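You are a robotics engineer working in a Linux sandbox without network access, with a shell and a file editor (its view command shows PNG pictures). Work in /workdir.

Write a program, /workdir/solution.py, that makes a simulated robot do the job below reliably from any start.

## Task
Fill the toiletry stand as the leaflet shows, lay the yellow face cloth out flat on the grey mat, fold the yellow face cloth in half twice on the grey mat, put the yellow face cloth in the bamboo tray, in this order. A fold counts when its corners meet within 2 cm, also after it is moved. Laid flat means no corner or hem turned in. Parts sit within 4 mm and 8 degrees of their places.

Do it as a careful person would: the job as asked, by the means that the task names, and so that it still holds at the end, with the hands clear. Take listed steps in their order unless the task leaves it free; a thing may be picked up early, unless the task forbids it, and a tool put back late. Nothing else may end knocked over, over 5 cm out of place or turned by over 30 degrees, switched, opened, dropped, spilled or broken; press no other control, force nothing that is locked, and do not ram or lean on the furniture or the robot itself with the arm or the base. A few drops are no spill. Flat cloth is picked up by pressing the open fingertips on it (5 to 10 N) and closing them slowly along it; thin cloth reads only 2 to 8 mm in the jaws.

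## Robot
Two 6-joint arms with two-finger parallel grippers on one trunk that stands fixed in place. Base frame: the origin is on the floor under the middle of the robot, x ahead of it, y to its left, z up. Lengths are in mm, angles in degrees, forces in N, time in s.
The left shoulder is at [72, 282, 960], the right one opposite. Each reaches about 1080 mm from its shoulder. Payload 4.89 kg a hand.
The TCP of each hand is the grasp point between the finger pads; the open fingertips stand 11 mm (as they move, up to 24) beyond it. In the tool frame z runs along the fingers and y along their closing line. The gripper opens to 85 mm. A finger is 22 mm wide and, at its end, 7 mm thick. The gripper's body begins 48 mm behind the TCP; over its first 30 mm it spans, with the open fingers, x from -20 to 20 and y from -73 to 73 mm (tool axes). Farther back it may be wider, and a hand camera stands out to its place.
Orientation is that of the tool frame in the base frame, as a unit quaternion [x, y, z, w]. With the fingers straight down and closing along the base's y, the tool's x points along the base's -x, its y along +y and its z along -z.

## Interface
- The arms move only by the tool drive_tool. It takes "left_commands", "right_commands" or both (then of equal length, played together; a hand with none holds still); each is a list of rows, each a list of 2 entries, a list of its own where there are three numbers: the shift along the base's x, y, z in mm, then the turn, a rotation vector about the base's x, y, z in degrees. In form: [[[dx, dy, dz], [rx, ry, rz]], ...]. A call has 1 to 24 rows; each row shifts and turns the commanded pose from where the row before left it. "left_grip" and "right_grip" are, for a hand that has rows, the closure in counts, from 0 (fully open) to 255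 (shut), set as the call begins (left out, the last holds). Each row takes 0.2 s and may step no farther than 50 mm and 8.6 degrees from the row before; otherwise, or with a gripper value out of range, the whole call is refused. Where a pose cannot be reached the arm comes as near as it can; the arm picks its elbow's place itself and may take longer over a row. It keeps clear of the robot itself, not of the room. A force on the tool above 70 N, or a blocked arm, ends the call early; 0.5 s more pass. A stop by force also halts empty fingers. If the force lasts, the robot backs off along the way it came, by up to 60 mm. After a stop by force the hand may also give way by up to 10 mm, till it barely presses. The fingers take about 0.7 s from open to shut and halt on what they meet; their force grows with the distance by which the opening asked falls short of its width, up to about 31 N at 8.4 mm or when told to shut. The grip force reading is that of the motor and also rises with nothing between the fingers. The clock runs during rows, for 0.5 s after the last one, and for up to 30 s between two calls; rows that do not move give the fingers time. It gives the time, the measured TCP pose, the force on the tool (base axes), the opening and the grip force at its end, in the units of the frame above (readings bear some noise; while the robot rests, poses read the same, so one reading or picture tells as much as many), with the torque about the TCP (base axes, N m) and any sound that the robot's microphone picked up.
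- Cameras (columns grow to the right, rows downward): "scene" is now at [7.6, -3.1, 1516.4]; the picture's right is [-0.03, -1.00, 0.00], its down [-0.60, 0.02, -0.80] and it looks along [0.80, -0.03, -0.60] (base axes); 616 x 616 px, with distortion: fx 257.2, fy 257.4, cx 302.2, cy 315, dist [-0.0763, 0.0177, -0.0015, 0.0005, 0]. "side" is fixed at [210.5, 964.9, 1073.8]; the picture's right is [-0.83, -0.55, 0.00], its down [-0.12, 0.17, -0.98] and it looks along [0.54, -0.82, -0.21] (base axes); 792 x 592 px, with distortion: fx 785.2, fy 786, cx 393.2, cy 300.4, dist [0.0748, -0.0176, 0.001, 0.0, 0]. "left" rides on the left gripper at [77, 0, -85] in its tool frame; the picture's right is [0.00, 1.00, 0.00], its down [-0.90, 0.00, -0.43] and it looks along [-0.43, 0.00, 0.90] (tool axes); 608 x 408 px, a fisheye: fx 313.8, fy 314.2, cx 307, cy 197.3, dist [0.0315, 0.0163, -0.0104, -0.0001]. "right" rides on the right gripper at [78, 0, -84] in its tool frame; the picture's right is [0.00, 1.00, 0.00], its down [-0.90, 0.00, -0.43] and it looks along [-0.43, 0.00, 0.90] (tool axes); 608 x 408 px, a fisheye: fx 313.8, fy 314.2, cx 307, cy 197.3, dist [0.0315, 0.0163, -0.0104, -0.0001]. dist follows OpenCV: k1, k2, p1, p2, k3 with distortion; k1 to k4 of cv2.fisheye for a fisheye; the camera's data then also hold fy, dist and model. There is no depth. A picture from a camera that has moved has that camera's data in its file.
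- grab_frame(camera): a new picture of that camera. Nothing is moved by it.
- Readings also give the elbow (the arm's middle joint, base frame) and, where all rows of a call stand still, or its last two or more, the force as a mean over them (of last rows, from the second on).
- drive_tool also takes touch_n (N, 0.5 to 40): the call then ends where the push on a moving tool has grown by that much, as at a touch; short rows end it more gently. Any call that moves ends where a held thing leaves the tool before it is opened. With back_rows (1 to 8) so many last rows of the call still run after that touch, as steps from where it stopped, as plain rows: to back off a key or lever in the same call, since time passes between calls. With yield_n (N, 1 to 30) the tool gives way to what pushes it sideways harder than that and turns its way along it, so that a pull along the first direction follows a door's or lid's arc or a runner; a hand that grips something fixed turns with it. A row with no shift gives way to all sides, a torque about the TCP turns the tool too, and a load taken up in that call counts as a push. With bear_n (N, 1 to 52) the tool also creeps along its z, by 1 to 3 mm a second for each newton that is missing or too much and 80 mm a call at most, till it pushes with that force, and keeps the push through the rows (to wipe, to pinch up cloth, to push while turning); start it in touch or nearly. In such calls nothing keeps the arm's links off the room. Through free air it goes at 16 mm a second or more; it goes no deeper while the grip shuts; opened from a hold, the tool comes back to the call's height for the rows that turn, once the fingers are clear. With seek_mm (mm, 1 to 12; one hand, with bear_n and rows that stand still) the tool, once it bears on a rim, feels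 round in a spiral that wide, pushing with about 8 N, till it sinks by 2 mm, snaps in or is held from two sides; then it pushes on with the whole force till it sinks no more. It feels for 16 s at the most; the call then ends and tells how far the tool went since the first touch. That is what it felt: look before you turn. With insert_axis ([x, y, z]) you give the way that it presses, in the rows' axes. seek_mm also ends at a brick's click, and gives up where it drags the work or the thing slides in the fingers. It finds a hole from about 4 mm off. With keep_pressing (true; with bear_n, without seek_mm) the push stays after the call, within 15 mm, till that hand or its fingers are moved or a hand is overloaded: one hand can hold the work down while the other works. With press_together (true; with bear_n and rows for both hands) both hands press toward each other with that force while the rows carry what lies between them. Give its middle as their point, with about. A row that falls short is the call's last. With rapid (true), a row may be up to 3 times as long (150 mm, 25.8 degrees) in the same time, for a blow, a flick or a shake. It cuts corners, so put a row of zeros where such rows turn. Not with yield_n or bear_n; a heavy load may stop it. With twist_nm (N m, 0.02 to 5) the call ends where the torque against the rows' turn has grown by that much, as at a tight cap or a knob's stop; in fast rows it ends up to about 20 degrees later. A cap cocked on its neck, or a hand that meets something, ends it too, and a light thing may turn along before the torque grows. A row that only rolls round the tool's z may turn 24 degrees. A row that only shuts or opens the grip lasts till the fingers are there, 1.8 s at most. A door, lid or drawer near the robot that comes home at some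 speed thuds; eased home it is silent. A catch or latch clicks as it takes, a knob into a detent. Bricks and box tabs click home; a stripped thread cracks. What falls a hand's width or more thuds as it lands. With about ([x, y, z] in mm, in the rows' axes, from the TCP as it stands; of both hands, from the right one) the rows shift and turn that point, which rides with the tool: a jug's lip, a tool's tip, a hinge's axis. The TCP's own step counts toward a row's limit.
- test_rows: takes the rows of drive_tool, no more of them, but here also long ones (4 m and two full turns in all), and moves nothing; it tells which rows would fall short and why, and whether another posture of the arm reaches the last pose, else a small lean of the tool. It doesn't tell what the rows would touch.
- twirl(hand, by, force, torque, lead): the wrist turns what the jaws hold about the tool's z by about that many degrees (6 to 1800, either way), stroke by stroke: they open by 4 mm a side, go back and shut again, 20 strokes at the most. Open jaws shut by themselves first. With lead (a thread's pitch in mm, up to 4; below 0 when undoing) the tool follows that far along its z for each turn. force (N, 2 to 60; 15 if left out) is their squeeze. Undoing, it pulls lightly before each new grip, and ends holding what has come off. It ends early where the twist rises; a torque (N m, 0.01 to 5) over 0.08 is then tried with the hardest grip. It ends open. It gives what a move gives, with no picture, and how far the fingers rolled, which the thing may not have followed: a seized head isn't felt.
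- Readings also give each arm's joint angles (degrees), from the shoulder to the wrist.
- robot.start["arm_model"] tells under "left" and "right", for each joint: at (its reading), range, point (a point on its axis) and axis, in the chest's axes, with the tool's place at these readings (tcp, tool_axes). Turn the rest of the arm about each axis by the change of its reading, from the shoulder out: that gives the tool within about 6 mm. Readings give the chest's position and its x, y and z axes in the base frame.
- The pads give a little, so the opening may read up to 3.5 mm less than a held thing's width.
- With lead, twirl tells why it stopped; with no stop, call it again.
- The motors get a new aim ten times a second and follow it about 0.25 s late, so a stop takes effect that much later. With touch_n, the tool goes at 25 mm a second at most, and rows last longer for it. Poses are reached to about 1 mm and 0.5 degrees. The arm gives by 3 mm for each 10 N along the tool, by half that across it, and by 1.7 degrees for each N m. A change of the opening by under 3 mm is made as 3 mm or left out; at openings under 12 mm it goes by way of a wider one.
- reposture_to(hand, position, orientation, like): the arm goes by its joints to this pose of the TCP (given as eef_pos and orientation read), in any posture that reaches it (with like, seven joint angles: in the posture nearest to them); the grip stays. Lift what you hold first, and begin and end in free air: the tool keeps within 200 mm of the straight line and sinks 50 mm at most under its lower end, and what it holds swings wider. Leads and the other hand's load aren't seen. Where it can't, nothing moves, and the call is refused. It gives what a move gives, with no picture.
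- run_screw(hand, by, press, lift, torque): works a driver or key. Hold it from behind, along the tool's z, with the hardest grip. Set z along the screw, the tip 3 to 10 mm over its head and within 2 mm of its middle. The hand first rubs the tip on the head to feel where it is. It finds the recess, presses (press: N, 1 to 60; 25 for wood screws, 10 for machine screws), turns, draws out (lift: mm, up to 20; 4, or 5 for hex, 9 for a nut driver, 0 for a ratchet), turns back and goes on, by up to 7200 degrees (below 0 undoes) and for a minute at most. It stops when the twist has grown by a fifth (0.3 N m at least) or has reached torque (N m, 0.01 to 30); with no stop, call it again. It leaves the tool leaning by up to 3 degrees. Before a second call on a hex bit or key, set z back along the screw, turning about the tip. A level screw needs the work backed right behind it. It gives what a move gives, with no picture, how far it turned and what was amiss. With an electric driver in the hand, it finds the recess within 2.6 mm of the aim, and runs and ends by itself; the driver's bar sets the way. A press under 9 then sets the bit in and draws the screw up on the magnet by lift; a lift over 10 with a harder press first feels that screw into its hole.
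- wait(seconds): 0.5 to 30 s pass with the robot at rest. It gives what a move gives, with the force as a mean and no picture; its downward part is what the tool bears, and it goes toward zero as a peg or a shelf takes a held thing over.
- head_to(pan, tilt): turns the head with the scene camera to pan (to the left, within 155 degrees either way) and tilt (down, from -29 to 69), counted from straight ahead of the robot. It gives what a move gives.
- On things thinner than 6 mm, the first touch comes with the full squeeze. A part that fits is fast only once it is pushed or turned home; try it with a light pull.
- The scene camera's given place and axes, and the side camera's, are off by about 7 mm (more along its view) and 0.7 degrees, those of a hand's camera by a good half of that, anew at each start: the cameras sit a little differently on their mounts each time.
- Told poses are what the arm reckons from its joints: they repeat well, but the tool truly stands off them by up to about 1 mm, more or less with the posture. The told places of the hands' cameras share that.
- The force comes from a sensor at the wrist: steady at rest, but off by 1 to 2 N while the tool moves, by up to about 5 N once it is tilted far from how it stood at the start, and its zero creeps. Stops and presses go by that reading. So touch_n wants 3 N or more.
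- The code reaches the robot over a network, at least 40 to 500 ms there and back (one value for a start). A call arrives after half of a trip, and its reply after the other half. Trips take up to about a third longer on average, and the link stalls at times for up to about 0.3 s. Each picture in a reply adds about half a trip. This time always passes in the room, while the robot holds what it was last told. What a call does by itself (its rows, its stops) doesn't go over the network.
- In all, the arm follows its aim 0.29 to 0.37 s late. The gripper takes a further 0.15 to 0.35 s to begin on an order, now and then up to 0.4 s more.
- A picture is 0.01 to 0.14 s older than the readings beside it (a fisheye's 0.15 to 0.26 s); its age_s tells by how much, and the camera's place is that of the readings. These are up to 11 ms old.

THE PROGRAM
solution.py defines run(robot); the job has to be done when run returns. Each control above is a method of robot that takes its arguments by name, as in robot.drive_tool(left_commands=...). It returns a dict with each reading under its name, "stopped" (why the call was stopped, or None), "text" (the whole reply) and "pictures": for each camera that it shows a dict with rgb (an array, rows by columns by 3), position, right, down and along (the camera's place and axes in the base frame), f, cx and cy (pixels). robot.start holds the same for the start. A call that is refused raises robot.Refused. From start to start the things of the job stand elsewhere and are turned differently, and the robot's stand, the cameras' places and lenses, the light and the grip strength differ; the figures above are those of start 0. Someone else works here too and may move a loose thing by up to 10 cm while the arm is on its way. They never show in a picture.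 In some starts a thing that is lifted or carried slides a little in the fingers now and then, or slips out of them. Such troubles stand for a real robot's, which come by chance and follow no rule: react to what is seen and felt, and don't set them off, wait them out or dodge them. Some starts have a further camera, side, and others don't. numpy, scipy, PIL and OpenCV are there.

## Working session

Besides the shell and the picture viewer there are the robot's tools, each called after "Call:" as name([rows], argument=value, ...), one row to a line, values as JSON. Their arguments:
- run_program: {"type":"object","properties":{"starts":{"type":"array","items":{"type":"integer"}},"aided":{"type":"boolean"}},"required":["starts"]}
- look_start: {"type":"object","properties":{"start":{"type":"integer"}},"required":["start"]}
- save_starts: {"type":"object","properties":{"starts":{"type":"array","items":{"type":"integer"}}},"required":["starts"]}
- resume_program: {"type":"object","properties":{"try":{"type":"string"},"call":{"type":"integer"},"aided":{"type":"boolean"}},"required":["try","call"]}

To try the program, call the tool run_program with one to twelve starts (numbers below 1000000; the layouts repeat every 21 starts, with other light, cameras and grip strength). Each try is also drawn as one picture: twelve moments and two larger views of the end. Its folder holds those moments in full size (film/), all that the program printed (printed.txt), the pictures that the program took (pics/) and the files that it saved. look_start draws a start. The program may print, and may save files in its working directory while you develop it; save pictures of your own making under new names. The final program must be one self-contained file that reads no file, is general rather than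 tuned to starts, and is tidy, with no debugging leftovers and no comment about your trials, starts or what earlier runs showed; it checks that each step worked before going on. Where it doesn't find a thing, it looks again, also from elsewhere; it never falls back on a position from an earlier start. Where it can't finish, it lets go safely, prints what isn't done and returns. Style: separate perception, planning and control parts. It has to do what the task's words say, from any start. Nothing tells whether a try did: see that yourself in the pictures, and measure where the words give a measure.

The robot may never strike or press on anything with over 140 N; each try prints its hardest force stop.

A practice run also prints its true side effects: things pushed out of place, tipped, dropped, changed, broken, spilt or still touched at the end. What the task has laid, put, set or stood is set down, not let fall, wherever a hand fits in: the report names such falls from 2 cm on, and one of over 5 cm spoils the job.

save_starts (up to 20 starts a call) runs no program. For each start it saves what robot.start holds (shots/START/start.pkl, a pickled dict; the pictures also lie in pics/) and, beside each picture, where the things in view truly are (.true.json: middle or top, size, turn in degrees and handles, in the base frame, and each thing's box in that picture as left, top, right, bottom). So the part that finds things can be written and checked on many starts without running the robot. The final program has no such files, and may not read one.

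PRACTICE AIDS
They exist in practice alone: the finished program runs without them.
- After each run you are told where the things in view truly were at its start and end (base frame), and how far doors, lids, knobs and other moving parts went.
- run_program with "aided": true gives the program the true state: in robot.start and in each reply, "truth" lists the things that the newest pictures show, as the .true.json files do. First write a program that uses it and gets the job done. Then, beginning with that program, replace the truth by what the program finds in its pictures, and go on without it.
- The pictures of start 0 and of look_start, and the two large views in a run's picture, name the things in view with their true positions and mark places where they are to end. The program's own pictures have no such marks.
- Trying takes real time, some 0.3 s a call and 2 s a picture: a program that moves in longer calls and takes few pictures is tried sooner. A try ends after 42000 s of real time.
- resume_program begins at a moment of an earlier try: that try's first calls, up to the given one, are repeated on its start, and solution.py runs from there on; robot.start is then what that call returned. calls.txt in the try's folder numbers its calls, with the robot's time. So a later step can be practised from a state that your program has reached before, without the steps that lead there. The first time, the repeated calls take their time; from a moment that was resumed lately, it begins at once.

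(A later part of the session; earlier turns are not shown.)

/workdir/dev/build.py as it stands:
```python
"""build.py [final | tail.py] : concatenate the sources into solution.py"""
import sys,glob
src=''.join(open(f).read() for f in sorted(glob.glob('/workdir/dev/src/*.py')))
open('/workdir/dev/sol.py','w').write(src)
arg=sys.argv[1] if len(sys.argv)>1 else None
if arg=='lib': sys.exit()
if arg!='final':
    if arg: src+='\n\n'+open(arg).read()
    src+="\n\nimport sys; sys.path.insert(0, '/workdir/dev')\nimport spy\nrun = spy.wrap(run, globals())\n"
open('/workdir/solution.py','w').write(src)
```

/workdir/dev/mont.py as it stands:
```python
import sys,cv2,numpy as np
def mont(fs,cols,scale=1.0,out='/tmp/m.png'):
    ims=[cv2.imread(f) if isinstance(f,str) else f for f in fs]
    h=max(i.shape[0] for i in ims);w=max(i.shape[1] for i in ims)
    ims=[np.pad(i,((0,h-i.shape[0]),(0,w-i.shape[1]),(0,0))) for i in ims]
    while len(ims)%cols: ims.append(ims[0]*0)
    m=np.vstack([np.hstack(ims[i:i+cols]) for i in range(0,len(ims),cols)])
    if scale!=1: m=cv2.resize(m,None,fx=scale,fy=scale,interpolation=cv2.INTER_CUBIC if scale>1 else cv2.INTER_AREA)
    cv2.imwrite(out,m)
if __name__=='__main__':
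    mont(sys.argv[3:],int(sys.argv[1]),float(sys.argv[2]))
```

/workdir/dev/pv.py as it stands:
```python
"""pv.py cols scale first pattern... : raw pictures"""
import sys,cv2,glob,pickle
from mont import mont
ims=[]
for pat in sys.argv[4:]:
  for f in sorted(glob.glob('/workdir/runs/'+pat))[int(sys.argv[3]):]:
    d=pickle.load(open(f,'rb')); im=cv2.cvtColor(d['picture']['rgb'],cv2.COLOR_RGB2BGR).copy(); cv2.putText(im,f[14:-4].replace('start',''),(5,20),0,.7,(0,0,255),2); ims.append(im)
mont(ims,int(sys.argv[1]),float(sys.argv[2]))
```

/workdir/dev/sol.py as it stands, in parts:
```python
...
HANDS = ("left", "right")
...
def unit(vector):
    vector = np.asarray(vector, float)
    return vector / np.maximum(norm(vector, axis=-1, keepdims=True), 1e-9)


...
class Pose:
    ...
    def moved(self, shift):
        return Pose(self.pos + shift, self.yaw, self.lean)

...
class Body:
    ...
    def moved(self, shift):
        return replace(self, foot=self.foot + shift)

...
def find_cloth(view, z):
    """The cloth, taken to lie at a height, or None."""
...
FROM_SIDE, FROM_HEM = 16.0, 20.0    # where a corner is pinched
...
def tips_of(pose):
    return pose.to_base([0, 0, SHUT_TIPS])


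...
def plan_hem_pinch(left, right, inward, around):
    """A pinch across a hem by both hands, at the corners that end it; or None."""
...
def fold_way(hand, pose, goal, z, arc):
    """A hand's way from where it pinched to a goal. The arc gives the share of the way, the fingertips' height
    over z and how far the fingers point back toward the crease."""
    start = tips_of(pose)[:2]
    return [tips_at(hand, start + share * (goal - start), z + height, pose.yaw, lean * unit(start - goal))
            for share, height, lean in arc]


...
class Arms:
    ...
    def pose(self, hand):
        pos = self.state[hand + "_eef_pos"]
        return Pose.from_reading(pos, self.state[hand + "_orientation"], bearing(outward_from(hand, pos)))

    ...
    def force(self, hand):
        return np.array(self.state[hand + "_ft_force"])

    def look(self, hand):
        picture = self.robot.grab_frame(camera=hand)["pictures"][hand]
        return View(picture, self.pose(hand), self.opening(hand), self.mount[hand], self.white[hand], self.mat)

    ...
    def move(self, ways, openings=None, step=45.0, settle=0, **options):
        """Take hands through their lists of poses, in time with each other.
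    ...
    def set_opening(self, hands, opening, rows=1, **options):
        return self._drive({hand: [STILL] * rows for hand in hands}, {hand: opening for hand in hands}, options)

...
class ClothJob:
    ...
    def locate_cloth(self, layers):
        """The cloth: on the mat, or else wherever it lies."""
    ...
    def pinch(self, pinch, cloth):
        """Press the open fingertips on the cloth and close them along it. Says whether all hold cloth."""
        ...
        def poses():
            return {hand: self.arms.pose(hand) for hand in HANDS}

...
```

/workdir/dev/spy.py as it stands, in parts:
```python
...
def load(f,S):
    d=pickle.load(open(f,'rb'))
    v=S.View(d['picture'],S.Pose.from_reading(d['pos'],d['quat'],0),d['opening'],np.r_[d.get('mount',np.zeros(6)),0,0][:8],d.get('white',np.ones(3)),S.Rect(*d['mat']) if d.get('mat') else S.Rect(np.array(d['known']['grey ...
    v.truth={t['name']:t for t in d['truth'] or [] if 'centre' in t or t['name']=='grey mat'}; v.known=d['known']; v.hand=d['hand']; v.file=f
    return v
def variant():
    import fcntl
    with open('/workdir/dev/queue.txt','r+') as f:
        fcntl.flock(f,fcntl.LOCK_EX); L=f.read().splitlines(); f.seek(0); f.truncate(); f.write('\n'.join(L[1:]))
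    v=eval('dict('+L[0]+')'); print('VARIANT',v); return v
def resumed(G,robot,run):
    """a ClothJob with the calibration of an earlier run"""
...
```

```bash
cd /workdir/dev; cat > var.py <<'E'
import sys,glob,numpy as np,re
rows=[]
for d in sorted(glob.glob('/workdir/runs/%03d_*'%int(sys.argv[1]))):
    L=open(d+'/log.txt').read().splitlines(); st=None
    for i,l in enumerate(L):
        if l.startswith('      C'): c=np.array(eval(l[8:l.rindex(']')+1]))
        if '> plan_first_fold' in l: st='f1'
        if st=='f1' and ' pinch t=' in l: ln=re.findall(r' l(\[[^\]]*\])',l)
        if st=='f1' and ' lead t=' in l:
            W=[(float(p.split()[2]),int(f.split()[2]),float(w)) for p,f,w in re.findall(r'[LR]\[([^\]]*)\] y\S+ l\[[^\]]*\] F\[([^\]]*)\] w([\d.]+)',l)]; st='rel'; n=l.split()[0]
        if '> judge_folded' in l and st=='rel':
            st=None
            P=c[np.argsort(-c[:,1])]; o=[np.diff(p[np.argsort(p[:,2])],axis=0)[0].tolist() for p in (P[:2],P[2:])]
            rows.append((o[0][0],d[23:]+n,o[0],W[0],ln[0],o[1],W[1],ln[1]))
for r in sorted(rows): print(*r[1:])
E
python3 var.py 52
```

```text
1[564] [-40, -19, 0] (781.4, 11, 2.4) [  0 -16] [-5, -10, 6] (774.5, 1, 3.9) [0 0]
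1[93] [-22, -17, 11] (779.9, 9, 3.9) [  0 -10] [-8, -11, 5] (774.8, 1, 3.9) [0 0]
20[247] [-19, -15, 13] (779.7, 8, 4.1) [ 0 -8] [-1, -10, 8] (776.1, 2, 4.1) [0 0]
53[223] [-17, -12, 10] (780.5, 13, 4.4) [0 0] [3, -8, 11] (774.8, -1, 4.4) [0 0]
52[380] [-16, -12, 14] (781.2, 13, 4.0) [0 0] [-1, -10, 11] (775.6, 0, 4.0) [0 0]
54[92] [-16, -16, 9] (780.5, 10, 4.1) [0 0] [-5, -12, 9] (776.0, 1, 4.1) [0 0]
52[555] [-15, -11, 7] (781.0, 14, 4.0) [0 0] [-3, -10, 10] (775.5, 0, 4.4) [0 0]
15[92] [-14, -17, 13] (782.2, 12, 4.0) [ 6 -2] [3, -13, 6] (776.8, 2, 4.0) [6 2]
20[93] [-14, -13, 16] (782.5, 13, 4.1) [  0 -10] [-4, -7, 7] (776.3, 1, 4.1) [0 0]
54[267] [-14, -8, 6] (778.0, 7, 4.1) [0 0] [-3, -4, 10] (775.0, 1, 5.5) [0 0]
49[92] [-13, -13, 12] (780.3, 12, 4.0) [0 1] [-4, -10, 7] (775.9, 1, 4.0) [0 0]
55[255] [-12, -14, 14] (779.6, 12, 4.7) [0 0] [9, -11, 8] (774.6, 2, 4.4) [0 4]
49[386] [-11, -14, 16] (779.7, 12, 6.1) [0 0] [0, -12, 6] (774.3, 0, 5.7) [0 0]
54[399] [-6, -14, 6] (778.4, 5, 3.0) [0 0] [0, -6, 5] (775.6, 0, 4.1) [0 0]
55[91] [-6, -14, 16] (774.6, 1, 5.2) [0 0] [2, -13, 5] (773.6, 1, 4.7) [0 0]
48[501] [-5, -8, 8] (774.8, 2, 6.5) [0 0] [6, -7, 14] (774.7, 0, 4.4) [0 0]
55[443] [-5, -10, 9] (773.7, 0, 4.7) [0 0] [2, -9, 15] (773.9, 1, 5.2) [0 0]
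49[280] [-4, -13, 8] (775.5, 1, 4.0) [0 0] [14, -9, 12] (775.3, 0, 2.7) [0 0]
53[344] [-4, -10, 2] (775.5, 0, 4.4) [0 0] [3, -7, 6] (775.3, -1, 2.7) [0 0]
56[415] [-4, -14, 5] (775.1, 4, 4.4) [  0 -10] [7, -8, 17] (775.0, 0, 4.4) [0 0]
52[239] [-3, -8, 5] (775.1, 2, 4.4) [0 0] [3, -7, 15] (775.8, 0, 4.0) [0 0]
54[538] [-3, -7, 9] (775.6, 0, 5.9) [0 0] [3, -4, 17] (775.0, 1, 8.5) [0 0]
53[93] [-2, -9, 17] (774.4, 1, 6.3) [0 0] [-2, -8, 7] (774.0, -1, 6.1) [0 0]
58[497] [-2, -13, 5] (775.6, 1, 4.1) [0 0] [5, -13, 12] (776.0, 0, 4.3) [0 0]
20[418] [-1, -11, 12] (775.9, 2, 4.1) [  0 -12] [3, -10, 7] (775.3, 1, 4.1) [0 0]
53[548] [-1, -8, 12] (774.5, 0, 4.4) [0 0] [12, -2, 17] (774.4, -2, 4.4) [0 0]
9[171] [-1, -12, 12] (775.8, 1, 4.4) [  0 -10] [7, -9, 18] (775.1, 2, 4.4) [0 0]
9[299] [-1, -13, 15] (775.4, 2, 4.4) [  0 -10] [-1, -8, 7] (775.9, 2, 4.8) [0 0]
48[376] [0, -6, 6] (775.8, 2, 4.4) [0 0] [3, -5, 15] (774.9, 0, 4.4) [0 0]
56[570] [0, -9, 15] (775.7, 0, 4.8) [  0 -20] [-3, 1, 6] (775.6, 0, 2.8) [0 0]
58[357] [0, -12, 12] (776.0, -1, 4.3) [0 0] [-1, -9, 7] (775.5, 1, 4.3) [0 0]
48[92] [2, -7, 19] (775.0, 2, 4.4) [0 0] [-7, -6, 9] (775.7, 0, 4.4) [0 0]
58[91] [3, -12, 17] (775.4, -1, 4.1) [0 0] [4, -8, 9] (776.0, 1, 5.5) [0 0]
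9[423] [3, -6, 15] (775.5, 1, 4.4) [ 0 -8] [3, -6, 15] (775.1, 1, 6.0) [0 0]
56[315] [4, -10, 13] (777.0, 2, 3.2) [  0 -16] [-6, -2, 10] (775.9, 0, 4.4) [0 0]
1[431] [5, -9, 17] (774.6, 1, 3.9) [  0 -10] [6, -8, 16] (774.6, 1, 4.5) [0 0]
49[523] [6, -8, 1] (776.8, 4, 4.4) [ 0 -6] [4, -5, 11] (775.7, 0, 2.3) [0 0]
9[539] [6, -8, 18] (775.8, 1, 6.8) [  0 -12] [2, -5, 12] (775.3, 1, 4.4) [0 0]
52[106] [7, -9, 3] (775.8, 4, 4.0) [0 0] [1, -4, 5] (775.1, -1, 4.0) [0 8]
1[283] [8, -13, 14] (775.5, 1, 3.3) [  0 -20] [-5, -4, 11] (774.2, 0, 3.9) [0 0]
56[195] [30, -6, 6] (776.8, 4, 3.2) [  0 -16] [0, 1, 6] (774.9, 0, 4.0) [0 0]
```

```bash
cd /workdir/dev; cat > tail_r.py <<'E'
P=dict(run='052_start20',view=84,end=12,last=(0.95,42),touch=None,open=25,way=((15,25),(30,120)),film=0,step=20,lean=30,gl=50,gr=45,sh=0,up=0)
def truth(): return np.array(spy.CUR.truth['yellow face cloth']['own_corners'])
def run(robot):
    import glob,types
    P.update(spy.variant())
    j=spy.resumed(globals(),robot,P['run']); a=j.arms; m=j.mat; a.look('left'); c=truth()
    f=[f for f in sorted(glob.glob(f"/workdir/runs/{P['run']}/v*locate_cloth.pkl")) if int(f.split('/v')[-1][:3])<=P['view']][-1]
    cloth=find_cloth(spy.load(f,types.SimpleNamespace(**globals())),m.z+3)
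    i=np.argsort(-c[:,1]); i=[k[np.argsort(c[k,0])] for k in (i[:2],i[2:])]
    def report(tag):
        if P['film']: a.look('left')
        c=truth(); print('R %-7s'%tag,[((c[k[1]]-c[k[0]]).astype(int).tolist(),int(c[k[0]][0])) for k in i],[(round(tips_of(a.pose(h))[2]-743),round(a.force(h)[2])) for h in HANDS])
    far_left, near_left, near_right, far_right = cloth.corners
    inward = unit(near_left + near_right - far_left - far_right); pinch = plan_hem_pinch(far_left, far_right, inward, j.around); leftward = unit(near_left - near_right)
    goals = {"left": near_left - P['gl'] * inward - (FROM_SIDE + 6+P['sh']) * leftward,"right": near_right - P['gr'] * inward + (FROM_SIDE - 12-P['sh']) * leftward}
    L=P['lean']; arc = ((0.05, 29, 0), (0.2, 69, 0), (0.5, 99, L/3), (0.8, 76, L-5), (*P['last'], L), (1, P['end'], L))
    ways={hand: fold_way(hand, pinch.poses[hand], goals[hand], m.z, arc) for hand in HANDS}
    if P['film']:
        a.move({h:ways[h][:-1] for h in HANDS},step=20,settle=1); report('near'); a.move({h:ways[h][-1:] for h in HANDS},step=20,settle=1)
    else: a.move(ways,step=20,settle=1)
    report('led')
    if P['up']: a.move({h:[a.pose(h).up(P['up']*max(0,a.force(h)[2]-2))] for h in HANDS},settle=1); report('up')
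    a.set_opening(HANDS,P['open']); report('open')
    p={h:a.pose(h) for h in HANDS}
    W=[{h:[p[h].moved([-b,0,u])] for h in HANDS} for b,u in P['way']]
    if P['film']:
        for w in W: a.move(w,step=P['step']); report('out')
    else: a.move({h:[w[h][0] for w in W] for h in HANDS},step=P['step'])
    j.locate_cloth(2); report('END')
E
python3 build.py tail_r.py; cat > queue.txt <<'E'
film=1,way=((5,8),(10,16),(15,25),(30,120))
end=20
end=26
up=0.6
end=20,way=((0,25),(0,120))
E
cat > rr.sh <<'E'
cd /workdir/runs; for d in $(ls -d [0-9]*_* | tail -$1); do echo $d $(grep VARIANT $d/log.txt); grep -E "^R ${2:-}|Error" $d/log.txt; done
E
```

```text
(no output)
```

Call:
resume_program(try="052_start20", call=92, aided=true)

```text
start 20: the program ran to its end; ended at 247 s after 18 calls; force stops 0; side effects: none; picture: runs/057_start20/film.png
truly, at the start (base frame, mm): toiletry stand middle [804.0, 148.0, 751.0], turned -90.0 degrees; footed soap dish middle [974.0, 314.0, 756.0], turned -1.0 degrees; shampoo bottle middle [791.0, 327.0, 782.0], turned 156.0 degrees; shower gel bottle middle [907.0, 258.0, 782.0], turned -115.0 degrees; lotion bottle middle [848.0, 446.0, 782.0], turned -177.0 degrees; tooth mug middle [657.0, 257.0, 777.0], turned -37.0 degrees; round guest soap middle [671.0, 398.0, 750.0], turned 36.0 degrees; yellow face cloth middle [1030.0, -380.0, 758.0], its own corners [[1092.0, -291.0, 743.0], [1073.0, -434.0, 743.0], [1035.0, -485.0, 743.0], [912.0, -300.0, 748.0]], 34% lying open; grey mat top [785.0, -100.0, 743.0], turned -90.0 degrees; bamboo tray top [716.0, -413.0, 746.0], turned -97.0 degrees; bamboo tray middle [716.0, -413.0, 753.0], turned -97.0 degrees
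truly, at the end (base frame, mm): toiletry stand middle [804.0, 148.0, 751.0], turned -90.0 degrees; footed soap dish middle [974.0, 314.0, 756.0], turned -1.0 degrees; shampoo bottle middle [791.0, 327.0, 782.0], turned 156.0 degrees; shower gel bottle middle [907.0, 258.0, 782.0], turned -115.0 degrees; lotion bottle middle [848.0, 446.0, 782.0], turned -177.0 degrees; tooth mug middle [657.0, 257.0, 777.0], turned -37.0 degrees; round guest soap middle [671.0, 398.0, 750.0], turned 36.0 degrees; yellow face cloth middle [717.0, -101.0, 750.0], its own corners [[652.0, 42.0, 746.0], [638.0, 30.0, 759.0], [649.0, -246.0, 754.0], [654.0, -242.0, 746.0]], 51% lying open; grey mat top [785.0, -100.0, 743.0], turned -90.0 degrees; bamboo tray top [716.0, -413.0, 746.0], turned -97.0 degrees; bamboo tray middle [716.0, -413.0, 753.0], turned -97.0 degrees
```

Call:
resume_program(try="052_start20", call=92, aided=true)

```text
start 20: the program ran to its end; ended at 239 s after 6 calls; force stops 0; side effects: none; picture: runs/058_start20/film.png
truly, at the start (base frame, mm): toiletry stand middle [804.0, 148.0, 751.0], turned -90.0 degrees; footed soap dish middle [974.0, 314.0, 756.0], turned -1.0 degrees; shampoo bottle middle [791.0, 327.0, 782.0], turned 156.0 degrees; shower gel bottle middle [907.0, 258.0, 782.0], turned -115.0 degrees; lotion bottle middle [848.0, 446.0, 782.0], turned -177.0 degrees; tooth mug middle [657.0, 257.0, 777.0], turned -37.0 degrees; round guest soap middle [671.0, 398.0, 750.0], turned 36.0 degrees; yellow face cloth middle [1030.0, -380.0, 758.0], its own corners [[1092.0, -291.0, 743.0], [1073.0, -434.0, 743.0], [1035.0, -485.0, 743.0], [912.0, -300.0, 748.0]], 34% lying open; grey mat top [785.0, -100.0, 743.0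], turned -90.0 degrees; bamboo tray top [716.0, -413.0, 746.0], turned -97.0 degrees; bamboo tray middle [716.0, -413.0, 753.0], turned -97.0 degrees
truly, at the end (base frame, mm): toiletry stand middle [804.0, 148.0, 751.0], turned -90.0 degrees; footed soap dish middle [974.0, 314.0, 756.0], turned -1.0 degrees; shampoo bottle middle [791.0, 327.0, 782.0], turned 156.0 degrees; shower gel bottle middle [907.0, 258.0, 782.0], turned -115.0 degrees; lotion bottle middle [848.0, 446.0, 782.0], turned -177.0 degrees; tooth mug middle [657.0, 257.0, 777.0], turned -37.0 degrees; round guest soap middle [671.0, 398.0, 750.0], turned 36.0 degrees; yellow face cloth middle [719.0, -101.0, 750.0], its own corners [[658.0, 45.0, 746.0], [644.0, 33.0, 761.0], [650.0, -248.0, 753.0], [661.0, -244.0, 746.0]], 52% lying open; grey mat top [785.0, -100.0, 743.0], turned -90.0 degrees; bamboo tray top [716.0, -413.0, 746.0], turned -97.0 degrees; bamboo tray middle [716.0, -413.0, 753.0], turned -97.0 degrees
```

Call:
resume_program(try="052_start20", call=92, aided=true)

```text
start 20: the program ran to its end; ended at 238 s after 6 calls; force stops 0; side effects: none; picture: runs/059_start20/film.png
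truly, at the start (base frame, mm): toiletry stand middle [804.0, 148.0, 751.0], turned -90.0 degrees; footed soap dish middle [974.0, 314.0, 756.0], turned -1.0 degrees; shampoo bottle middle [791.0, 327.0, 782.0], turned 156.0 degrees; shower gel bottle middle [907.0, 258.0, 782.0], turned -115.0 degrees; lotion bottle middle [848.0, 446.0, 782.0], turned -177.0 degrees; tooth mug middle [657.0, 257.0, 777.0], turned -37.0 degrees; round guest soap middle [671.0, 398.0, 750.0], turned 36.0 degrees; yellow face cloth middle [1030.0, -380.0, 758.0], its own corners [[1092.0, -291.0, 743.0], [1073.0, -434.0, 743.0], [1035.0, -485.0, 743.0], [912.0, -300.0, 748.0]], 34% lying open; grey mat top [785.0, -100.0, 743.0], turned -90.0 degrees; bamboo tray top [716.0, -413.0, 746.0], turned -97.0 degrees; bamboo tray middle [716.0, -413.0, 753.0], turned -97.0 degrees
truly, at the end (base frame, mm): toiletry stand middle [804.0, 148.0, 751.0], turned -90.0 degrees; footed soap dish middle [974.0, 314.0, 756.0], turned -1.0 degrees; shampoo bottle middle [791.0, 327.0, 782.0], turned 156.0 degrees; shower gel bottle middle [907.0, 258.0, 782.0], turned -115.0 degrees; lotion bottle middle [848.0, 446.0, 782.0], turned -177.0 degrees; tooth mug middle [657.0, 257.0, 777.0], turned -37.0 degrees; round guest soap middle [671.0, 398.0, 750.0], turned 36.0 degrees; yellow face cloth middle [718.0, -102.0, 750.0], its own corners [[658.0, 45.0, 746.0], [644.0, 33.0, 761.0], [648.0, -248.0, 753.0], [661.0, -244.0, 746.0]], 50% lying open; grey mat top [785.0, -100.0, 743.0], turned -90.0 degrees; bamboo tray top [716.0, -413.0, 746.0], turned -97.0 degrees; bamboo tray middle [716.0, -413.0, 753.0], turned -97.0 degrees
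```

Call:
resume_program(try="052_start20", call=92, aided=true)

```text
start 20: the program ran to its end; ended at 241 s after 7 calls; force stops 0; side effects: none; picture: runs/060_start20/film.png
truly, at the start (base frame, mm): toiletry stand middle [804.0, 148.0, 751.0], turned -90.0 degrees; footed soap dish middle [974.0, 314.0, 756.0], turned -1.0 degrees; shampoo bottle middle [791.0, 327.0, 782.0], turned 156.0 degrees; shower gel bottle middle [907.0, 258.0, 782.0], turned -115.0 degrees; lotion bottle middle [848.0, 446.0, 782.0], turned -177.0 degrees; tooth mug middle [657.0, 257.0, 777.0], turned -37.0 degrees; round guest soap middle [671.0, 398.0, 750.0], turned 36.0 degrees; yellow face cloth middle [1030.0, -380.0, 758.0], its own corners [[1092.0, -291.0, 743.0], [1073.0, -434.0, 743.0], [1035.0, -485.0, 743.0], [912.0, -300.0, 748.0]], 34% lying open; grey mat top [785.0, -100.0, 743.0], turned -90.0 degrees; bamboo tray top [716.0, -413.0, 746.0], turned -97.0 degrees; bamboo tray middle [716.0, -413.0, 753.0], turned -97.0 degrees
truly, at the end (base frame, mm): toiletry stand middle [804.0, 148.0, 751.0], turned -90.0 degrees; footed soap dish middle [974.0, 314.0, 756.0], turned -1.0 degrees; shampoo bottle middle [791.0, 327.0, 782.0], turned 156.0 degrees; shower gel bottle middle [907.0, 258.0, 782.0], turned -115.0 degrees; lotion bottle middle [848.0, 446.0, 782.0], turned -177.0 degrees; tooth mug middle [657.0, 257.0, 777.0], turned -37.0 degrees; round guest soap middle [671.0, 398.0, 750.0], turned 36.0 degrees; yellow face cloth middle [719.0, -102.0, 750.0], its own corners [[658.0, 45.0, 746.0], [644.0, 33.0, 758.0], [650.0, -249.0, 753.0], [655.0, -242.0, 746.0]], 53% lying open; grey mat top [785.0, -100.0, 743.0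], turned -90.0 degrees; bamboo tray top [716.0, -413.0, 746.0], turned -97.0 degrees; bamboo tray middle [716.0, -413.0, 753.0], turned -97.0 degrees
```

Call:
resume_program(try="052_start20", call=92, aided=true)

```text
start 20: the program ran to its end; ended at 239 s after 6 calls; force stops 0; side effects: none; picture: runs/061_start20/film.png
truly, at the start (base frame, mm): toiletry stand middle [804.0, 148.0, 751.0], turned -90.0 degrees; footed soap dish middle [974.0, 314.0, 756.0], turned -1.0 degrees; shampoo bottle middle [791.0, 327.0, 782.0], turned 156.0 degrees; shower gel bottle middle [907.0, 258.0, 782.0], turned -115.0 degrees; lotion bottle middle [848.0, 446.0, 782.0], turned -177.0 degrees; tooth mug middle [657.0, 257.0, 777.0], turned -37.0 degrees; round guest soap middle [671.0, 398.0, 750.0], turned 36.0 degrees; yellow face cloth middle [1030.0, -380.0, 758.0], its own corners [[1092.0, -291.0, 743.0], [1073.0, -434.0, 743.0], [1035.0, -485.0, 743.0], [912.0, -300.0, 748.0]], 34% lying open; grey mat top [785.0, -100.0, 743.0], turned -90.0 degrees; bamboo tray top [716.0, -413.0, 746.0], turned -97.0 degrees; bamboo tray middle [716.0, -413.0, 753.0], turned -97.0 degrees
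truly, at the end (base frame, mm): toiletry stand middle [804.0, 148.0, 751.0], turned -90.0 degrees; footed soap dish middle [974.0, 314.0, 756.0], turned -1.0 degrees; shampoo bottle middle [791.0, 327.0, 782.0], turned 156.0 degrees; shower gel bottle middle [907.0, 258.0, 782.0], turned -115.0 degrees; lotion bottle middle [848.0, 446.0, 782.0], turned -177.0 degrees; tooth mug middle [657.0, 257.0, 777.0], turned -37.0 degrees; round guest soap middle [671.0, 398.0, 750.0], turned 36.0 degrees; yellow face cloth middle [719.0, -101.0, 750.0], its own corners [[658.0, 45.0, 746.0], [642.0, 32.0, 758.0], [650.0, -248.0, 753.0], [661.0, -244.0, 746.0]], 51% lying open; grey mat top [785.0, -100.0, 743.0], turned -90.0 degrees; bamboo tray top [716.0, -413.0, 746.0], turned -97.0 degrees; bamboo tray middle [716.0, -413.0, 753.0], turned -97.0 degrees
```

```bash
cd /workdir/dev; bash rr.sh 5; python3 pv.py 3 0.9 0 '057_start20/v*.pkl'
```

```text
057_start20 VARIANT {'film': 1, 'way': ((5, 8), (10, 16), (15, 25), (30, 120))}
R near    [([49, -8, 39], 658), ([42, -9, 38], 661)] [(43, 0), (43, 0)]
R led     [([45, -6, 11], 653), ([30, -9, 8], 662)] [(14, 5), (12, 1)]
R open    [([53, -22, 17], 652), ([8, 2, 37], 657)] [(16, 2), (13, 2)]
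R out     [([39, -24, 35], 652), ([10, 3, 41], 654)] [(19, 0), (20, 0)]
R out     [([36, -25, 48], 652), ([10, 4, 41], 654)] [(32, -1), (29, 0)]
R out     [([19, -29, 59], 652), ([13, 2, 39], 654)] [(41, -1), (37, 1)]
R out     [([-14, -12, 13], 652), ([-5, -4, 8], 654)] [(136, -1), (133, 0)]
R END     [([-14, -12, 13], 652), ([-5, -4, 8], 654)] [(353, 0), (278, 0)]
058_start20 VARIANT {'end': 20}
R led     [([39, -8, 19], 658), ([32, -10, 16], 661)] [(23, 4), (21, 1)]
R open    [([48, -9, 22], 658), ([28, 0, 40], 661)] [(22, 0), (21, 0)]
R END     [([-14, -12, 15], 658), ([-11, -4, 7], 661)] [(352, 0), (277, 0)]
059_start20 VARIANT {'end': 26}
R led     [([38, -9, 23], 658), ([31, -10, 22], 661)] [(26, 0), (27, 1)]
R open    [([38, -18, 42], 658), ([35, 1, 33], 661)] [(26, 0), (27, 0)]
R END     [([-14, -12, 15], 658), ([-13, -4, 7], 661)] [(352, 0), (277, 0)]
060_start20 VARIANT {'up': 0.6}
R led     [([41, -9, 16], 658), ([32, -10, 9], 661)] [(20, 12), (13, 1)]
R up      [([39, -9, 18], 658), ([32, -10, 8], 661)] [(22, 6), (13, 1)]
R open    [([37, -23, 40], 658), ([9, -2, 36], 657)] [(22, 0), (13, 2)]
R END     [([-14, -12, 12], 658), ([-5, -7, 7], 655)] [(353, 0), (277, 0)]
061_start20 VARIANT {'end': 20, 'way': ((0, 25), (0, 120))}
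R led     [([39, -9, 19], 658), ([31, -10, 16], 661)] [(23, 3), (21, 1)]
R open    [([40, -24, 35], 658), ([27, 2, 42], 661)] [(22, -1), (21, 1)]
R END     [([-16, -13, 12], 658), ([-11, -4, 7], 661)] [(353, 0), (277, 0)]
```

View /tmp/m.png

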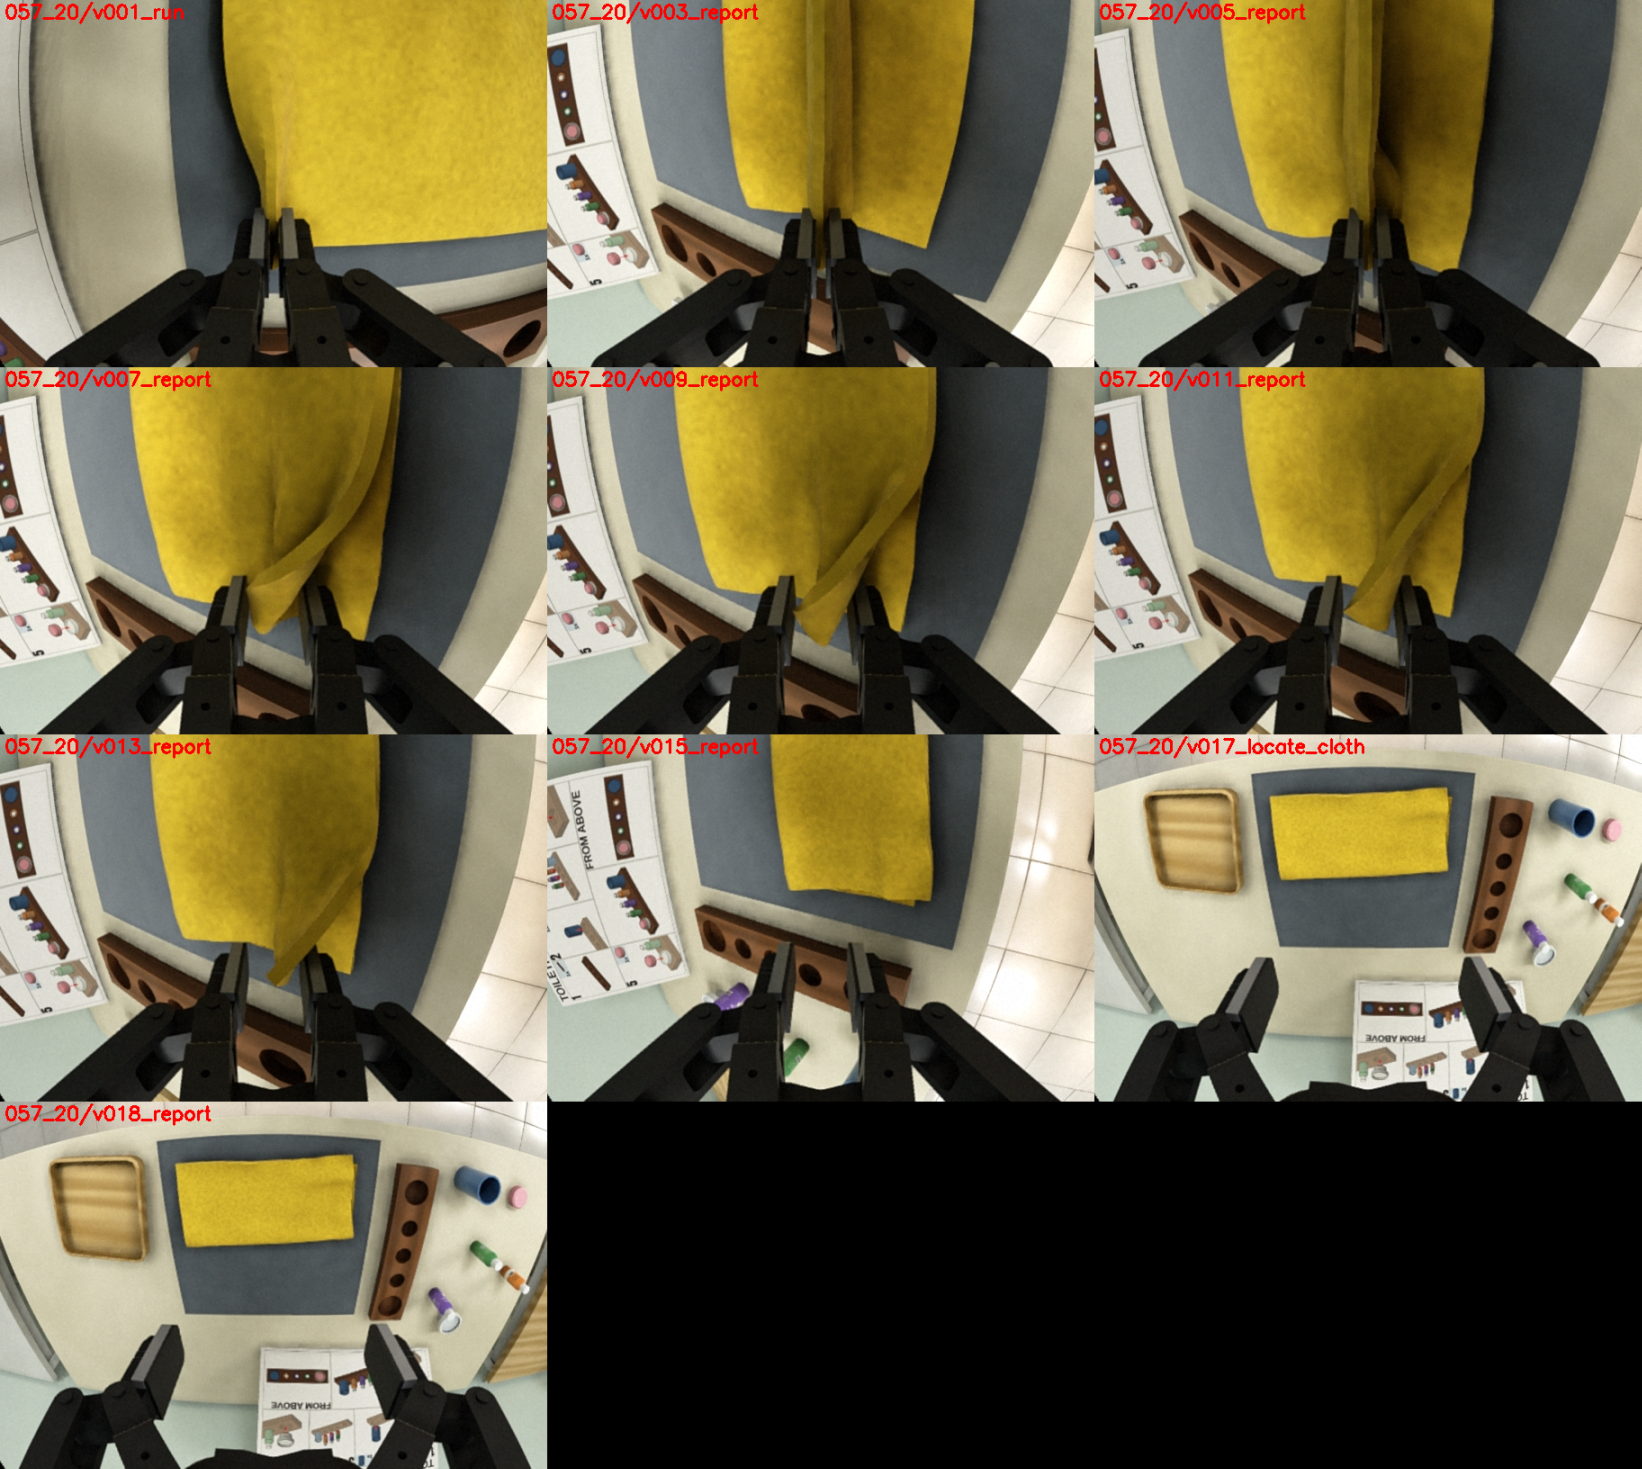

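```bash
cd /workdir/dev; cat > queue.txt <<'E'
end=24,gl=55,gr=60
end=24,gl=62,gr=60
end=24,gl=55,gr=60,sh=3
end=24,gl=60,gr=60,sh=-8
run='052_start58',end=24,gl=55,gr=60
run='052_start58',end=24,gl=55,gr=60,sh=3
run='052_start58',end=12,gl=50,gr=45
run='052_start58',end=32,last=(0.95,48),gl=55,gr=60
E
grep -E '^\[(89|9[01])\]' ../runs/052_start58/log.txt | cut -c1-60
```

```text
[89] pinch t=216 L[905.9 126.  770. ] y89 l[0 0] F[2 0 5] w4
[90] pinch t=218 L[905.1 126.  779.6] y89 l[0 0] F[ 0 -1 -1]
[91] lead t=222 L[684.3 122.7 775.4] y89 l[30  0] F[-2  2 -1
```

Call:
resume_program(try="052_start20", call=92, aided=true)

```text
start 20: the program ran to its end; ended at 238 s after 6 calls; force stops 0; side effects: none; picture: runs/062_start20/film.png
truly, at the start (base frame, mm): toiletry stand middle [804.0, 148.0, 751.0], turned -90.0 degrees; footed soap dish middle [974.0, 314.0, 756.0], turned -1.0 degrees; shampoo bottle middle [791.0, 327.0, 782.0], turned 156.0 degrees; shower gel bottle middle [907.0, 258.0, 782.0], turned -115.0 degrees; lotion bottle middle [848.0, 446.0, 782.0], turned -177.0 degrees; tooth mug middle [657.0, 257.0, 777.0], turned -37.0 degrees; round guest soap middle [671.0, 398.0, 750.0], turned 36.0 degrees; yellow face cloth middle [1030.0, -380.0, 758.0], its own corners [[1092.0, -291.0, 743.0], [1073.0, -434.0, 743.0], [1035.0, -485.0, 743.0], [912.0, -300.0, 748.0]], 34% lying open; grey mat top [785.0, -100.0, 743.0], turned -90.0 degrees; bamboo tray top [716.0, -413.0, 746.0], turned -97.0 degrees; bamboo tray middle [716.0, -413.0, 753.0], turned -97.0 degrees
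truly, at the end (base frame, mm): toiletry stand middle [804.0, 148.0, 751.0], turned -90.0 degrees; footed soap dish middle [974.0, 314.0, 756.0], turned -1.0 degrees; shampoo bottle middle [791.0, 327.0, 782.0], turned 156.0 degrees; shower gel bottle middle [907.0, 258.0, 782.0], turned -115.0 degrees; lotion bottle middle [848.0, 446.0, 782.0], turned -177.0 degrees; tooth mug middle [657.0, 257.0, 777.0], turned -37.0 degrees; round guest soap middle [671.0, 398.0, 750.0], turned 36.0 degrees; yellow face cloth middle [724.0, -102.0, 749.0], its own corners [[658.0, 45.0, 746.0], [651.0, 31.0, 762.0], [664.0, -250.0, 754.0], [661.0, -244.0, 746.0]], 53% lying open; grey mat top [785.0, -100.0, 743.0], turned -90.0 degrees; bamboo tray top [716.0, -413.0, 746.0], turned -97.0 degrees; bamboo tray middle [716.0, -413.0, 753.0], turned -97.0 degrees
```

Call:
resume_program(try="052_start20", call=92, aided=true)

```text
start 20: the program ran to its end; ended at 238 s after 6 calls; force stops 0; side effects: none; picture: runs/063_start20/film.png
truly, at the start (base frame, mm): toiletry stand middle [804.0, 148.0, 751.0], turned -90.0 degrees; footed soap dish middle [974.0, 314.0, 756.0], turned -1.0 degrees; shampoo bottle middle [791.0, 327.0, 782.0], turned 156.0 degrees; shower gel bottle middle [907.0, 258.0, 782.0], turned -115.0 degrees; lotion bottle middle [848.0, 446.0, 782.0], turned -177.0 degrees; tooth mug middle [657.0, 257.0, 777.0], turned -37.0 degrees; round guest soap middle [671.0, 398.0, 750.0], turned 36.0 degrees; yellow face cloth middle [1030.0, -380.0, 758.0], its own corners [[1092.0, -291.0, 743.0], [1073.0, -434.0, 743.0], [1035.0, -485.0, 743.0], [912.0, -300.0, 748.0]], 34% lying open; grey mat top [785.0, -100.0, 743.0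], turned -90.0 degrees; bamboo tray top [716.0, -413.0, 746.0], turned -97.0 degrees; bamboo tray middle [716.0, -413.0, 753.0], turned -97.0 degrees
truly, at the end (base frame, mm): toiletry stand middle [804.0, 148.0, 751.0], turned -90.0 degrees; footed soap dish middle [974.0, 314.0, 756.0], turned -1.0 degrees; shampoo bottle middle [791.0, 327.0, 782.0], turned 156.0 degrees; shower gel bottle middle [907.0, 258.0, 782.0], turned -115.0 degrees; lotion bottle middle [848.0, 446.0, 782.0], turned -177.0 degrees; tooth mug middle [657.0, 257.0, 777.0], turned -37.0 degrees; round guest soap middle [671.0, 398.0, 750.0], turned 36.0 degrees; yellow face cloth middle [725.0, -101.0, 749.0], its own corners [[658.0, 45.0, 746.0], [654.0, 33.0, 761.0], [664.0, -249.0, 754.0], [661.0, -244.0, 746.0]], 53% lying open; grey mat top [785.0, -100.0, 743.0], turned -90.0 degrees; bamboo tray top [716.0, -413.0, 746.0], turned -97.0 degrees; bamboo tray middle [716.0, -413.0, 753.0], turned -97.0 degrees
```

Call:
resume_program(try="052_start20", call=92, aided=true)

```text
start 20: the program ran to its end; ended at 238 s after 6 calls; force stops 0; side effects: none; picture: runs/064_start20/film.png
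truly, at the start (base frame, mm): toiletry stand middle [804.0, 148.0, 751.0], turned -90.0 degrees; footed soap dish middle [974.0, 314.0, 756.0], turned -1.0 degrees; shampoo bottle middle [791.0, 327.0, 782.0], turned 156.0 degrees; shower gel bottle middle [907.0, 258.0, 782.0], turned -115.0 degrees; lotion bottle middle [848.0, 446.0, 782.0], turned -177.0 degrees; tooth mug middle [657.0, 257.0, 777.0], turned -37.0 degrees; round guest soap middle [671.0, 398.0, 750.0], turned 36.0 degrees; yellow face cloth middle [1030.0, -380.0, 758.0], its own corners [[1092.0, -291.0, 743.0], [1073.0, -434.0, 743.0], [1035.0, -485.0, 743.0], [912.0, -300.0, 748.0]], 34% lying open; grey mat top [785.0, -100.0, 743.0], turned -90.0 degrees; bamboo tray top [716.0, -413.0, 746.0], turned -97.0 degrees; bamboo tray middle [716.0, -413.0, 753.0], turned -97.0 degrees
truly, at the end (base frame, mm): toiletry stand middle [804.0, 148.0, 751.0], turned -90.0 degrees; footed soap dish middle [974.0, 314.0, 756.0], turned -1.0 degrees; shampoo bottle middle [791.0, 327.0, 782.0], turned 156.0 degrees; shower gel bottle middle [907.0, 258.0, 782.0], turned -115.0 degrees; lotion bottle middle [848.0, 446.0, 782.0], turned -177.0 degrees; tooth mug middle [657.0, 257.0, 777.0], turned -37.0 degrees; round guest soap middle [671.0, 398.0, 750.0], turned 36.0 degrees; yellow face cloth middle [723.0, -102.0, 750.0], its own corners [[658.0, 45.0, 746.0], [646.0, 28.0, 761.0], [665.0, -252.0, 753.0], [661.0, -244.0, 746.0]], 53% lying open; grey mat top [785.0, -100.0, 743.0], turned -90.0 degrees; bamboo tray top [716.0, -413.0, 746.0], turned -97.0 degrees; bamboo tray middle [716.0, -413.0, 753.0], turned -97.0 degrees
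```

Call:
resume_program(try="052_start20", call=92, aided=true)

```text
start 20: the program ran to its end; ended at 238 s after 6 calls; force stops 0; side effects: none; picture: runs/065_start20/film.png
truly, at the start (base frame, mm): toiletry stand middle [804.0, 148.0, 751.0], turned -90.0 degrees; footed soap dish middle [974.0, 314.0, 756.0], turned -1.0 degrees; shampoo bottle middle [791.0, 327.0, 782.0], turned 156.0 degrees; shower gel bottle middle [907.0, 258.0, 782.0], turned -115.0 degrees; lotion bottle middle [848.0, 446.0, 782.0], turned -177.0 degrees; tooth mug middle [657.0, 257.0, 777.0], turned -37.0 degrees; round guest soap middle [671.0, 398.0, 750.0], turned 36.0 degrees; yellow face cloth middle [1030.0, -380.0, 758.0], its own corners [[1092.0, -291.0, 743.0], [1073.0, -434.0, 743.0], [1035.0, -485.0, 743.0], [912.0, -300.0, 748.0]], 34% lying open; grey mat top [785.0, -100.0, 743.0], turned -90.0 degrees; bamboo tray top [716.0, -413.0, 746.0], turned -97.0 degrees; bamboo tray middle [716.0, -413.0, 753.0], turned -97.0 degrees
truly, at the end (base frame, mm): toiletry stand middle [804.0, 148.0, 751.0], turned -90.0 degrees; footed soap dish middle [974.0, 314.0, 756.0], turned -1.0 degrees; shampoo bottle middle [791.0, 327.0, 782.0], turned 156.0 degrees; shower gel bottle middle [907.0, 258.0, 782.0], turned -115.0 degrees; lotion bottle middle [848.0, 446.0, 782.0], turned -177.0 degrees; tooth mug middle [657.0, 257.0, 777.0], turned -37.0 degrees; round guest soap middle [671.0, 398.0, 750.0], turned 36.0 degrees; yellow face cloth middle [725.0, -99.0, 749.0], its own corners [[658.0, 45.0, 746.0], [660.0, 42.0, 762.0], [661.0, -240.0, 754.0], [661.0, -244.0, 746.0]], 52% lying open; grey mat top [785.0, -100.0, 743.0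], turned -90.0 degrees; bamboo tray top [716.0, -413.0, 746.0], turned -97.0 degrees; bamboo tray middle [716.0, -413.0, 753.0], turned -97.0 degrees
```

Call:
resume_program(try="052_start58", call=90, aided=true)

```text
start 58: the program ran to its end; ended at 231 s after 6 calls; force stops 0; side effects: none; picture: runs/066_start58/film.png
truly, at the start (base frame, mm): toiletry stand middle [829.0, 240.0, 751.0], turned -92.0 degrees; footed soap dish middle [664.0, 357.0, 756.0], turned -79.0 degrees; shampoo bottle middle [744.0, 400.0, 782.0], turned -69.0 degrees; shower gel bottle middle [671.0, 482.0, 782.0], turned -145.0 degrees; lotion bottle middle [748.0, 334.0, 782.0], turned -99.0 degrees; tooth mug middle [940.0, 330.0, 777.0], turned -12.0 degrees; round guest soap middle [846.0, 348.0, 750.0], turned 95.0 degrees; yellow face cloth middle [995.0, -306.0, 761.0], its own corners [[1086.0, -242.0, 743.0], [1024.0, -367.0, 743.0], [983.0, -409.0, 745.0], [909.0, -193.0, 748.0]], 36% lying open; grey mat top [785.0, 0.0, 743.0], turned -90.0 degrees; bamboo tray top [723.0, -348.0, 746.0], turned -99.0 degrees; bamboo tray middle [723.0, -348.0, 753.0], turned -99.0 degrees
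truly, at the end (base frame, mm): toiletry stand middle [829.0, 240.0, 751.0], turned -92.0 degrees; footed soap dish middle [664.0, 357.0, 756.0], turned -79.0 degrees; shampoo bottle middle [744.0, 400.0, 782.0], turned -69.0 degrees; shower gel bottle middle [671.0, 482.0, 782.0], turned -145.0 degrees; lotion bottle middle [748.0, 334.0, 782.0], turned -99.0 degrees; tooth mug middle [940.0, 330.0, 777.0], turned -12.0 degrees; round guest soap middle [846.0, 348.0, 750.0], turned 95.0 degrees; yellow face cloth middle [726.0, 0.0, 750.0], its own corners [[658.0, 147.0, 746.0], [656.0, 134.0, 761.0], [667.0, -151.0, 753.0], [659.0, -141.0, 746.0]], 53% lying open; grey mat top [785.0, 0.0, 743.0], turned -90.0 degrees; bamboo tray top [723.0, -348.0, 746.0], turned -99.0 degrees; bamboo tray middle [723.0, -348.0, 753.0], turned -99.0 degrees
```

Call:
resume_program(try="052_start58", call=90, aided=true)

```text
start 58: the program ran to its end; ended at 232 s after 6 calls; force stops 0; side effects: none; picture: runs/067_start58/film.png
truly, at the start (base frame, mm): toiletry stand middle [829.0, 240.0, 751.0], turned -92.0 degrees; footed soap dish middle [664.0, 357.0, 756.0], turned -79.0 degrees; shampoo bottle middle [744.0, 400.0, 782.0], turned -69.0 degrees; shower gel bottle middle [671.0, 482.0, 782.0], turned -145.0 degrees; lotion bottle middle [748.0, 334.0, 782.0], turned -99.0 degrees; tooth mug middle [940.0, 330.0, 777.0], turned -12.0 degrees; round guest soap middle [846.0, 348.0, 750.0], turned 95.0 degrees; yellow face cloth middle [995.0, -306.0, 761.0], its own corners [[1086.0, -242.0, 743.0], [1024.0, -367.0, 743.0], [983.0, -409.0, 745.0], [909.0, -193.0, 748.0]], 36% lying open; grey mat top [785.0, 0.0, 743.0], turned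 -90.0 degrees; bamboo tray top [723.0, -348.0, 746.0], turned -99.0 degrees; bamboo tray middle [723.0, -348.0, 753.0], turned -99.0 degrees
truly, at the end (base frame, mm): toiletry stand middle [829.0, 240.0, 751.0], turned -92.0 degrees; footed soap dish middle [664.0, 357.0, 756.0], turned -79.0 degrees; shampoo bottle middle [744.0, 400.0, 782.0], turned -69.0 degrees; shower gel bottle middle [671.0, 482.0, 782.0], turned -145.0 degrees; lotion bottle middle [748.0, 334.0, 782.0], turned -99.0 degrees; tooth mug middle [940.0, 330.0, 777.0], turned -12.0 degrees; round guest soap middle [846.0, 348.0, 750.0], turned 95.0 degrees; yellow face cloth middle [726.0, -1.0, 750.0], its own corners [[658.0, 147.0, 746.0], [655.0, 130.0, 761.0], [669.0, -154.0, 752.0], [659.0, -141.0, 746.0]], 54% lying open; grey mat top [785.0, 0.0, 743.0], turned -90.0 degrees; bamboo tray top [723.0, -348.0, 746.0], turned -99.0 degrees; bamboo tray middle [723.0, -348.0, 753.0], turned -99.0 degrees
```

Call:
resume_program(try="052_start58", call=90, aided=true)

```text
start 58: the program ran to its end; ended at 231 s after 6 calls; force stops 0; side effects: none; picture: runs/068_start58/film.png
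truly, at the start (base frame, mm): toiletry stand middle [829.0, 240.0, 751.0], turned -92.0 degrees; footed soap dish middle [664.0, 357.0, 756.0], turned -79.0 degrees; shampoo bottle middle [744.0, 400.0, 782.0], turned -69.0 degrees; shower gel bottle middle [671.0, 482.0, 782.0], turned -145.0 degrees; lotion bottle middle [748.0, 334.0, 782.0], turned -99.0 degrees; tooth mug middle [940.0, 330.0, 777.0], turned -12.0 degrees; round guest soap middle [846.0, 348.0, 750.0], turned 95.0 degrees; yellow face cloth middle [995.0, -306.0, 761.0], its own corners [[1086.0, -242.0, 743.0], [1024.0, -367.0, 743.0], [983.0, -409.0, 745.0], [909.0, -193.0, 748.0]], 36% lying open; grey mat top [785.0, 0.0, 743.0], turned -90.0 degrees; bamboo tray top [723.0, -348.0, 746.0], turned -99.0 degrees; bamboo tray middle [723.0, -348.0, 753.0], turned -99.0 degrees
truly, at the end (base frame, mm): toiletry stand middle [829.0, 240.0, 751.0], turned -92.0 degrees; footed soap dish middle [664.0, 357.0, 756.0], turned -79.0 degrees; shampoo bottle middle [744.0, 400.0, 782.0], turned -69.0 degrees; shower gel bottle middle [671.0, 482.0, 782.0], turned -145.0 degrees; lotion bottle middle [748.0, 334.0, 782.0], turned -99.0 degrees; tooth mug middle [940.0, 330.0, 777.0], turned -12.0 degrees; round guest soap middle [846.0, 348.0, 750.0], turned 95.0 degrees; yellow face cloth middle [723.0, -1.0, 749.0], its own corners [[656.0, 147.0, 746.0], [658.0, 135.0, 763.0], [659.0, -149.0, 755.0], [655.0, -140.0, 746.0]], 53% lying open; grey mat top [785.0, 0.0, 743.0], turned -90.0 degrees; bamboo tray top [723.0, -348.0, 746.0], turned -99.0 degrees; bamboo tray middle [723.0, -348.0, 753.0], turned -99.0 degrees
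```

Call:
resume_program(try="052_start58", call=90, aided=true)

```text
start 58: the program ran to its end; ended at 232 s after 6 calls; force stops 0; side effects: none; picture: runs/069_start58/film.png
truly, at the start (base frame, mm): toiletry stand middle [829.0, 240.0, 751.0], turned -92.0 degrees; footed soap dish middle [664.0, 357.0, 756.0], turned -79.0 degrees; shampoo bottle middle [744.0, 400.0, 782.0], turned -69.0 degrees; shower gel bottle middle [671.0, 482.0, 782.0], turned -145.0 degrees; lotion bottle middle [748.0, 334.0, 782.0], turned -99.0 degrees; tooth mug middle [940.0, 330.0, 777.0], turned -12.0 degrees; round guest soap middle [846.0, 348.0, 750.0], turned 95.0 degrees; yellow face cloth middle [995.0, -306.0, 761.0], its own corners [[1086.0, -242.0, 743.0], [1024.0, -367.0, 743.0], [983.0, -409.0, 745.0], [909.0, -193.0, 748.0]], 36% lying open; grey mat top [785.0, 0.0, 743.0], turned -90.0 degrees; bamboo tray top [723.0, -348.0, 746.0], turned -99.0 degrees; bamboo tray middle [723.0, -348.0, 753.0], turned -99.0 degrees
truly, at the end (base frame, mm): toiletry stand middle [829.0, 240.0, 751.0], turned -92.0 degrees; footed soap dish middle [664.0, 357.0, 756.0], turned -79.0 degrees; shampoo bottle middle [744.0, 400.0, 782.0], turned -69.0 degrees; shower gel bottle middle [671.0, 482.0, 782.0], turned -145.0 degrees; lotion bottle middle [748.0, 334.0, 782.0], turned -99.0 degrees; tooth mug middle [940.0, 330.0, 777.0], turned -12.0 degrees; round guest soap middle [846.0, 348.0, 750.0], turned 95.0 degrees; yellow face cloth middle [725.0, 0.0, 749.0], its own corners [[658.0, 147.0, 746.0], [653.0, 134.0, 759.0], [665.0, -151.0, 752.0], [659.0, -141.0, 746.0]], 53% lying open; grey mat top [785.0, 0.0, 743.0], turned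 -90.0 degrees; bamboo tray top [723.0, -348.0, 746.0], turned -99.0 degrees; bamboo tray middle [723.0, -348.0, 753.0], turned -99.0 degrees
```

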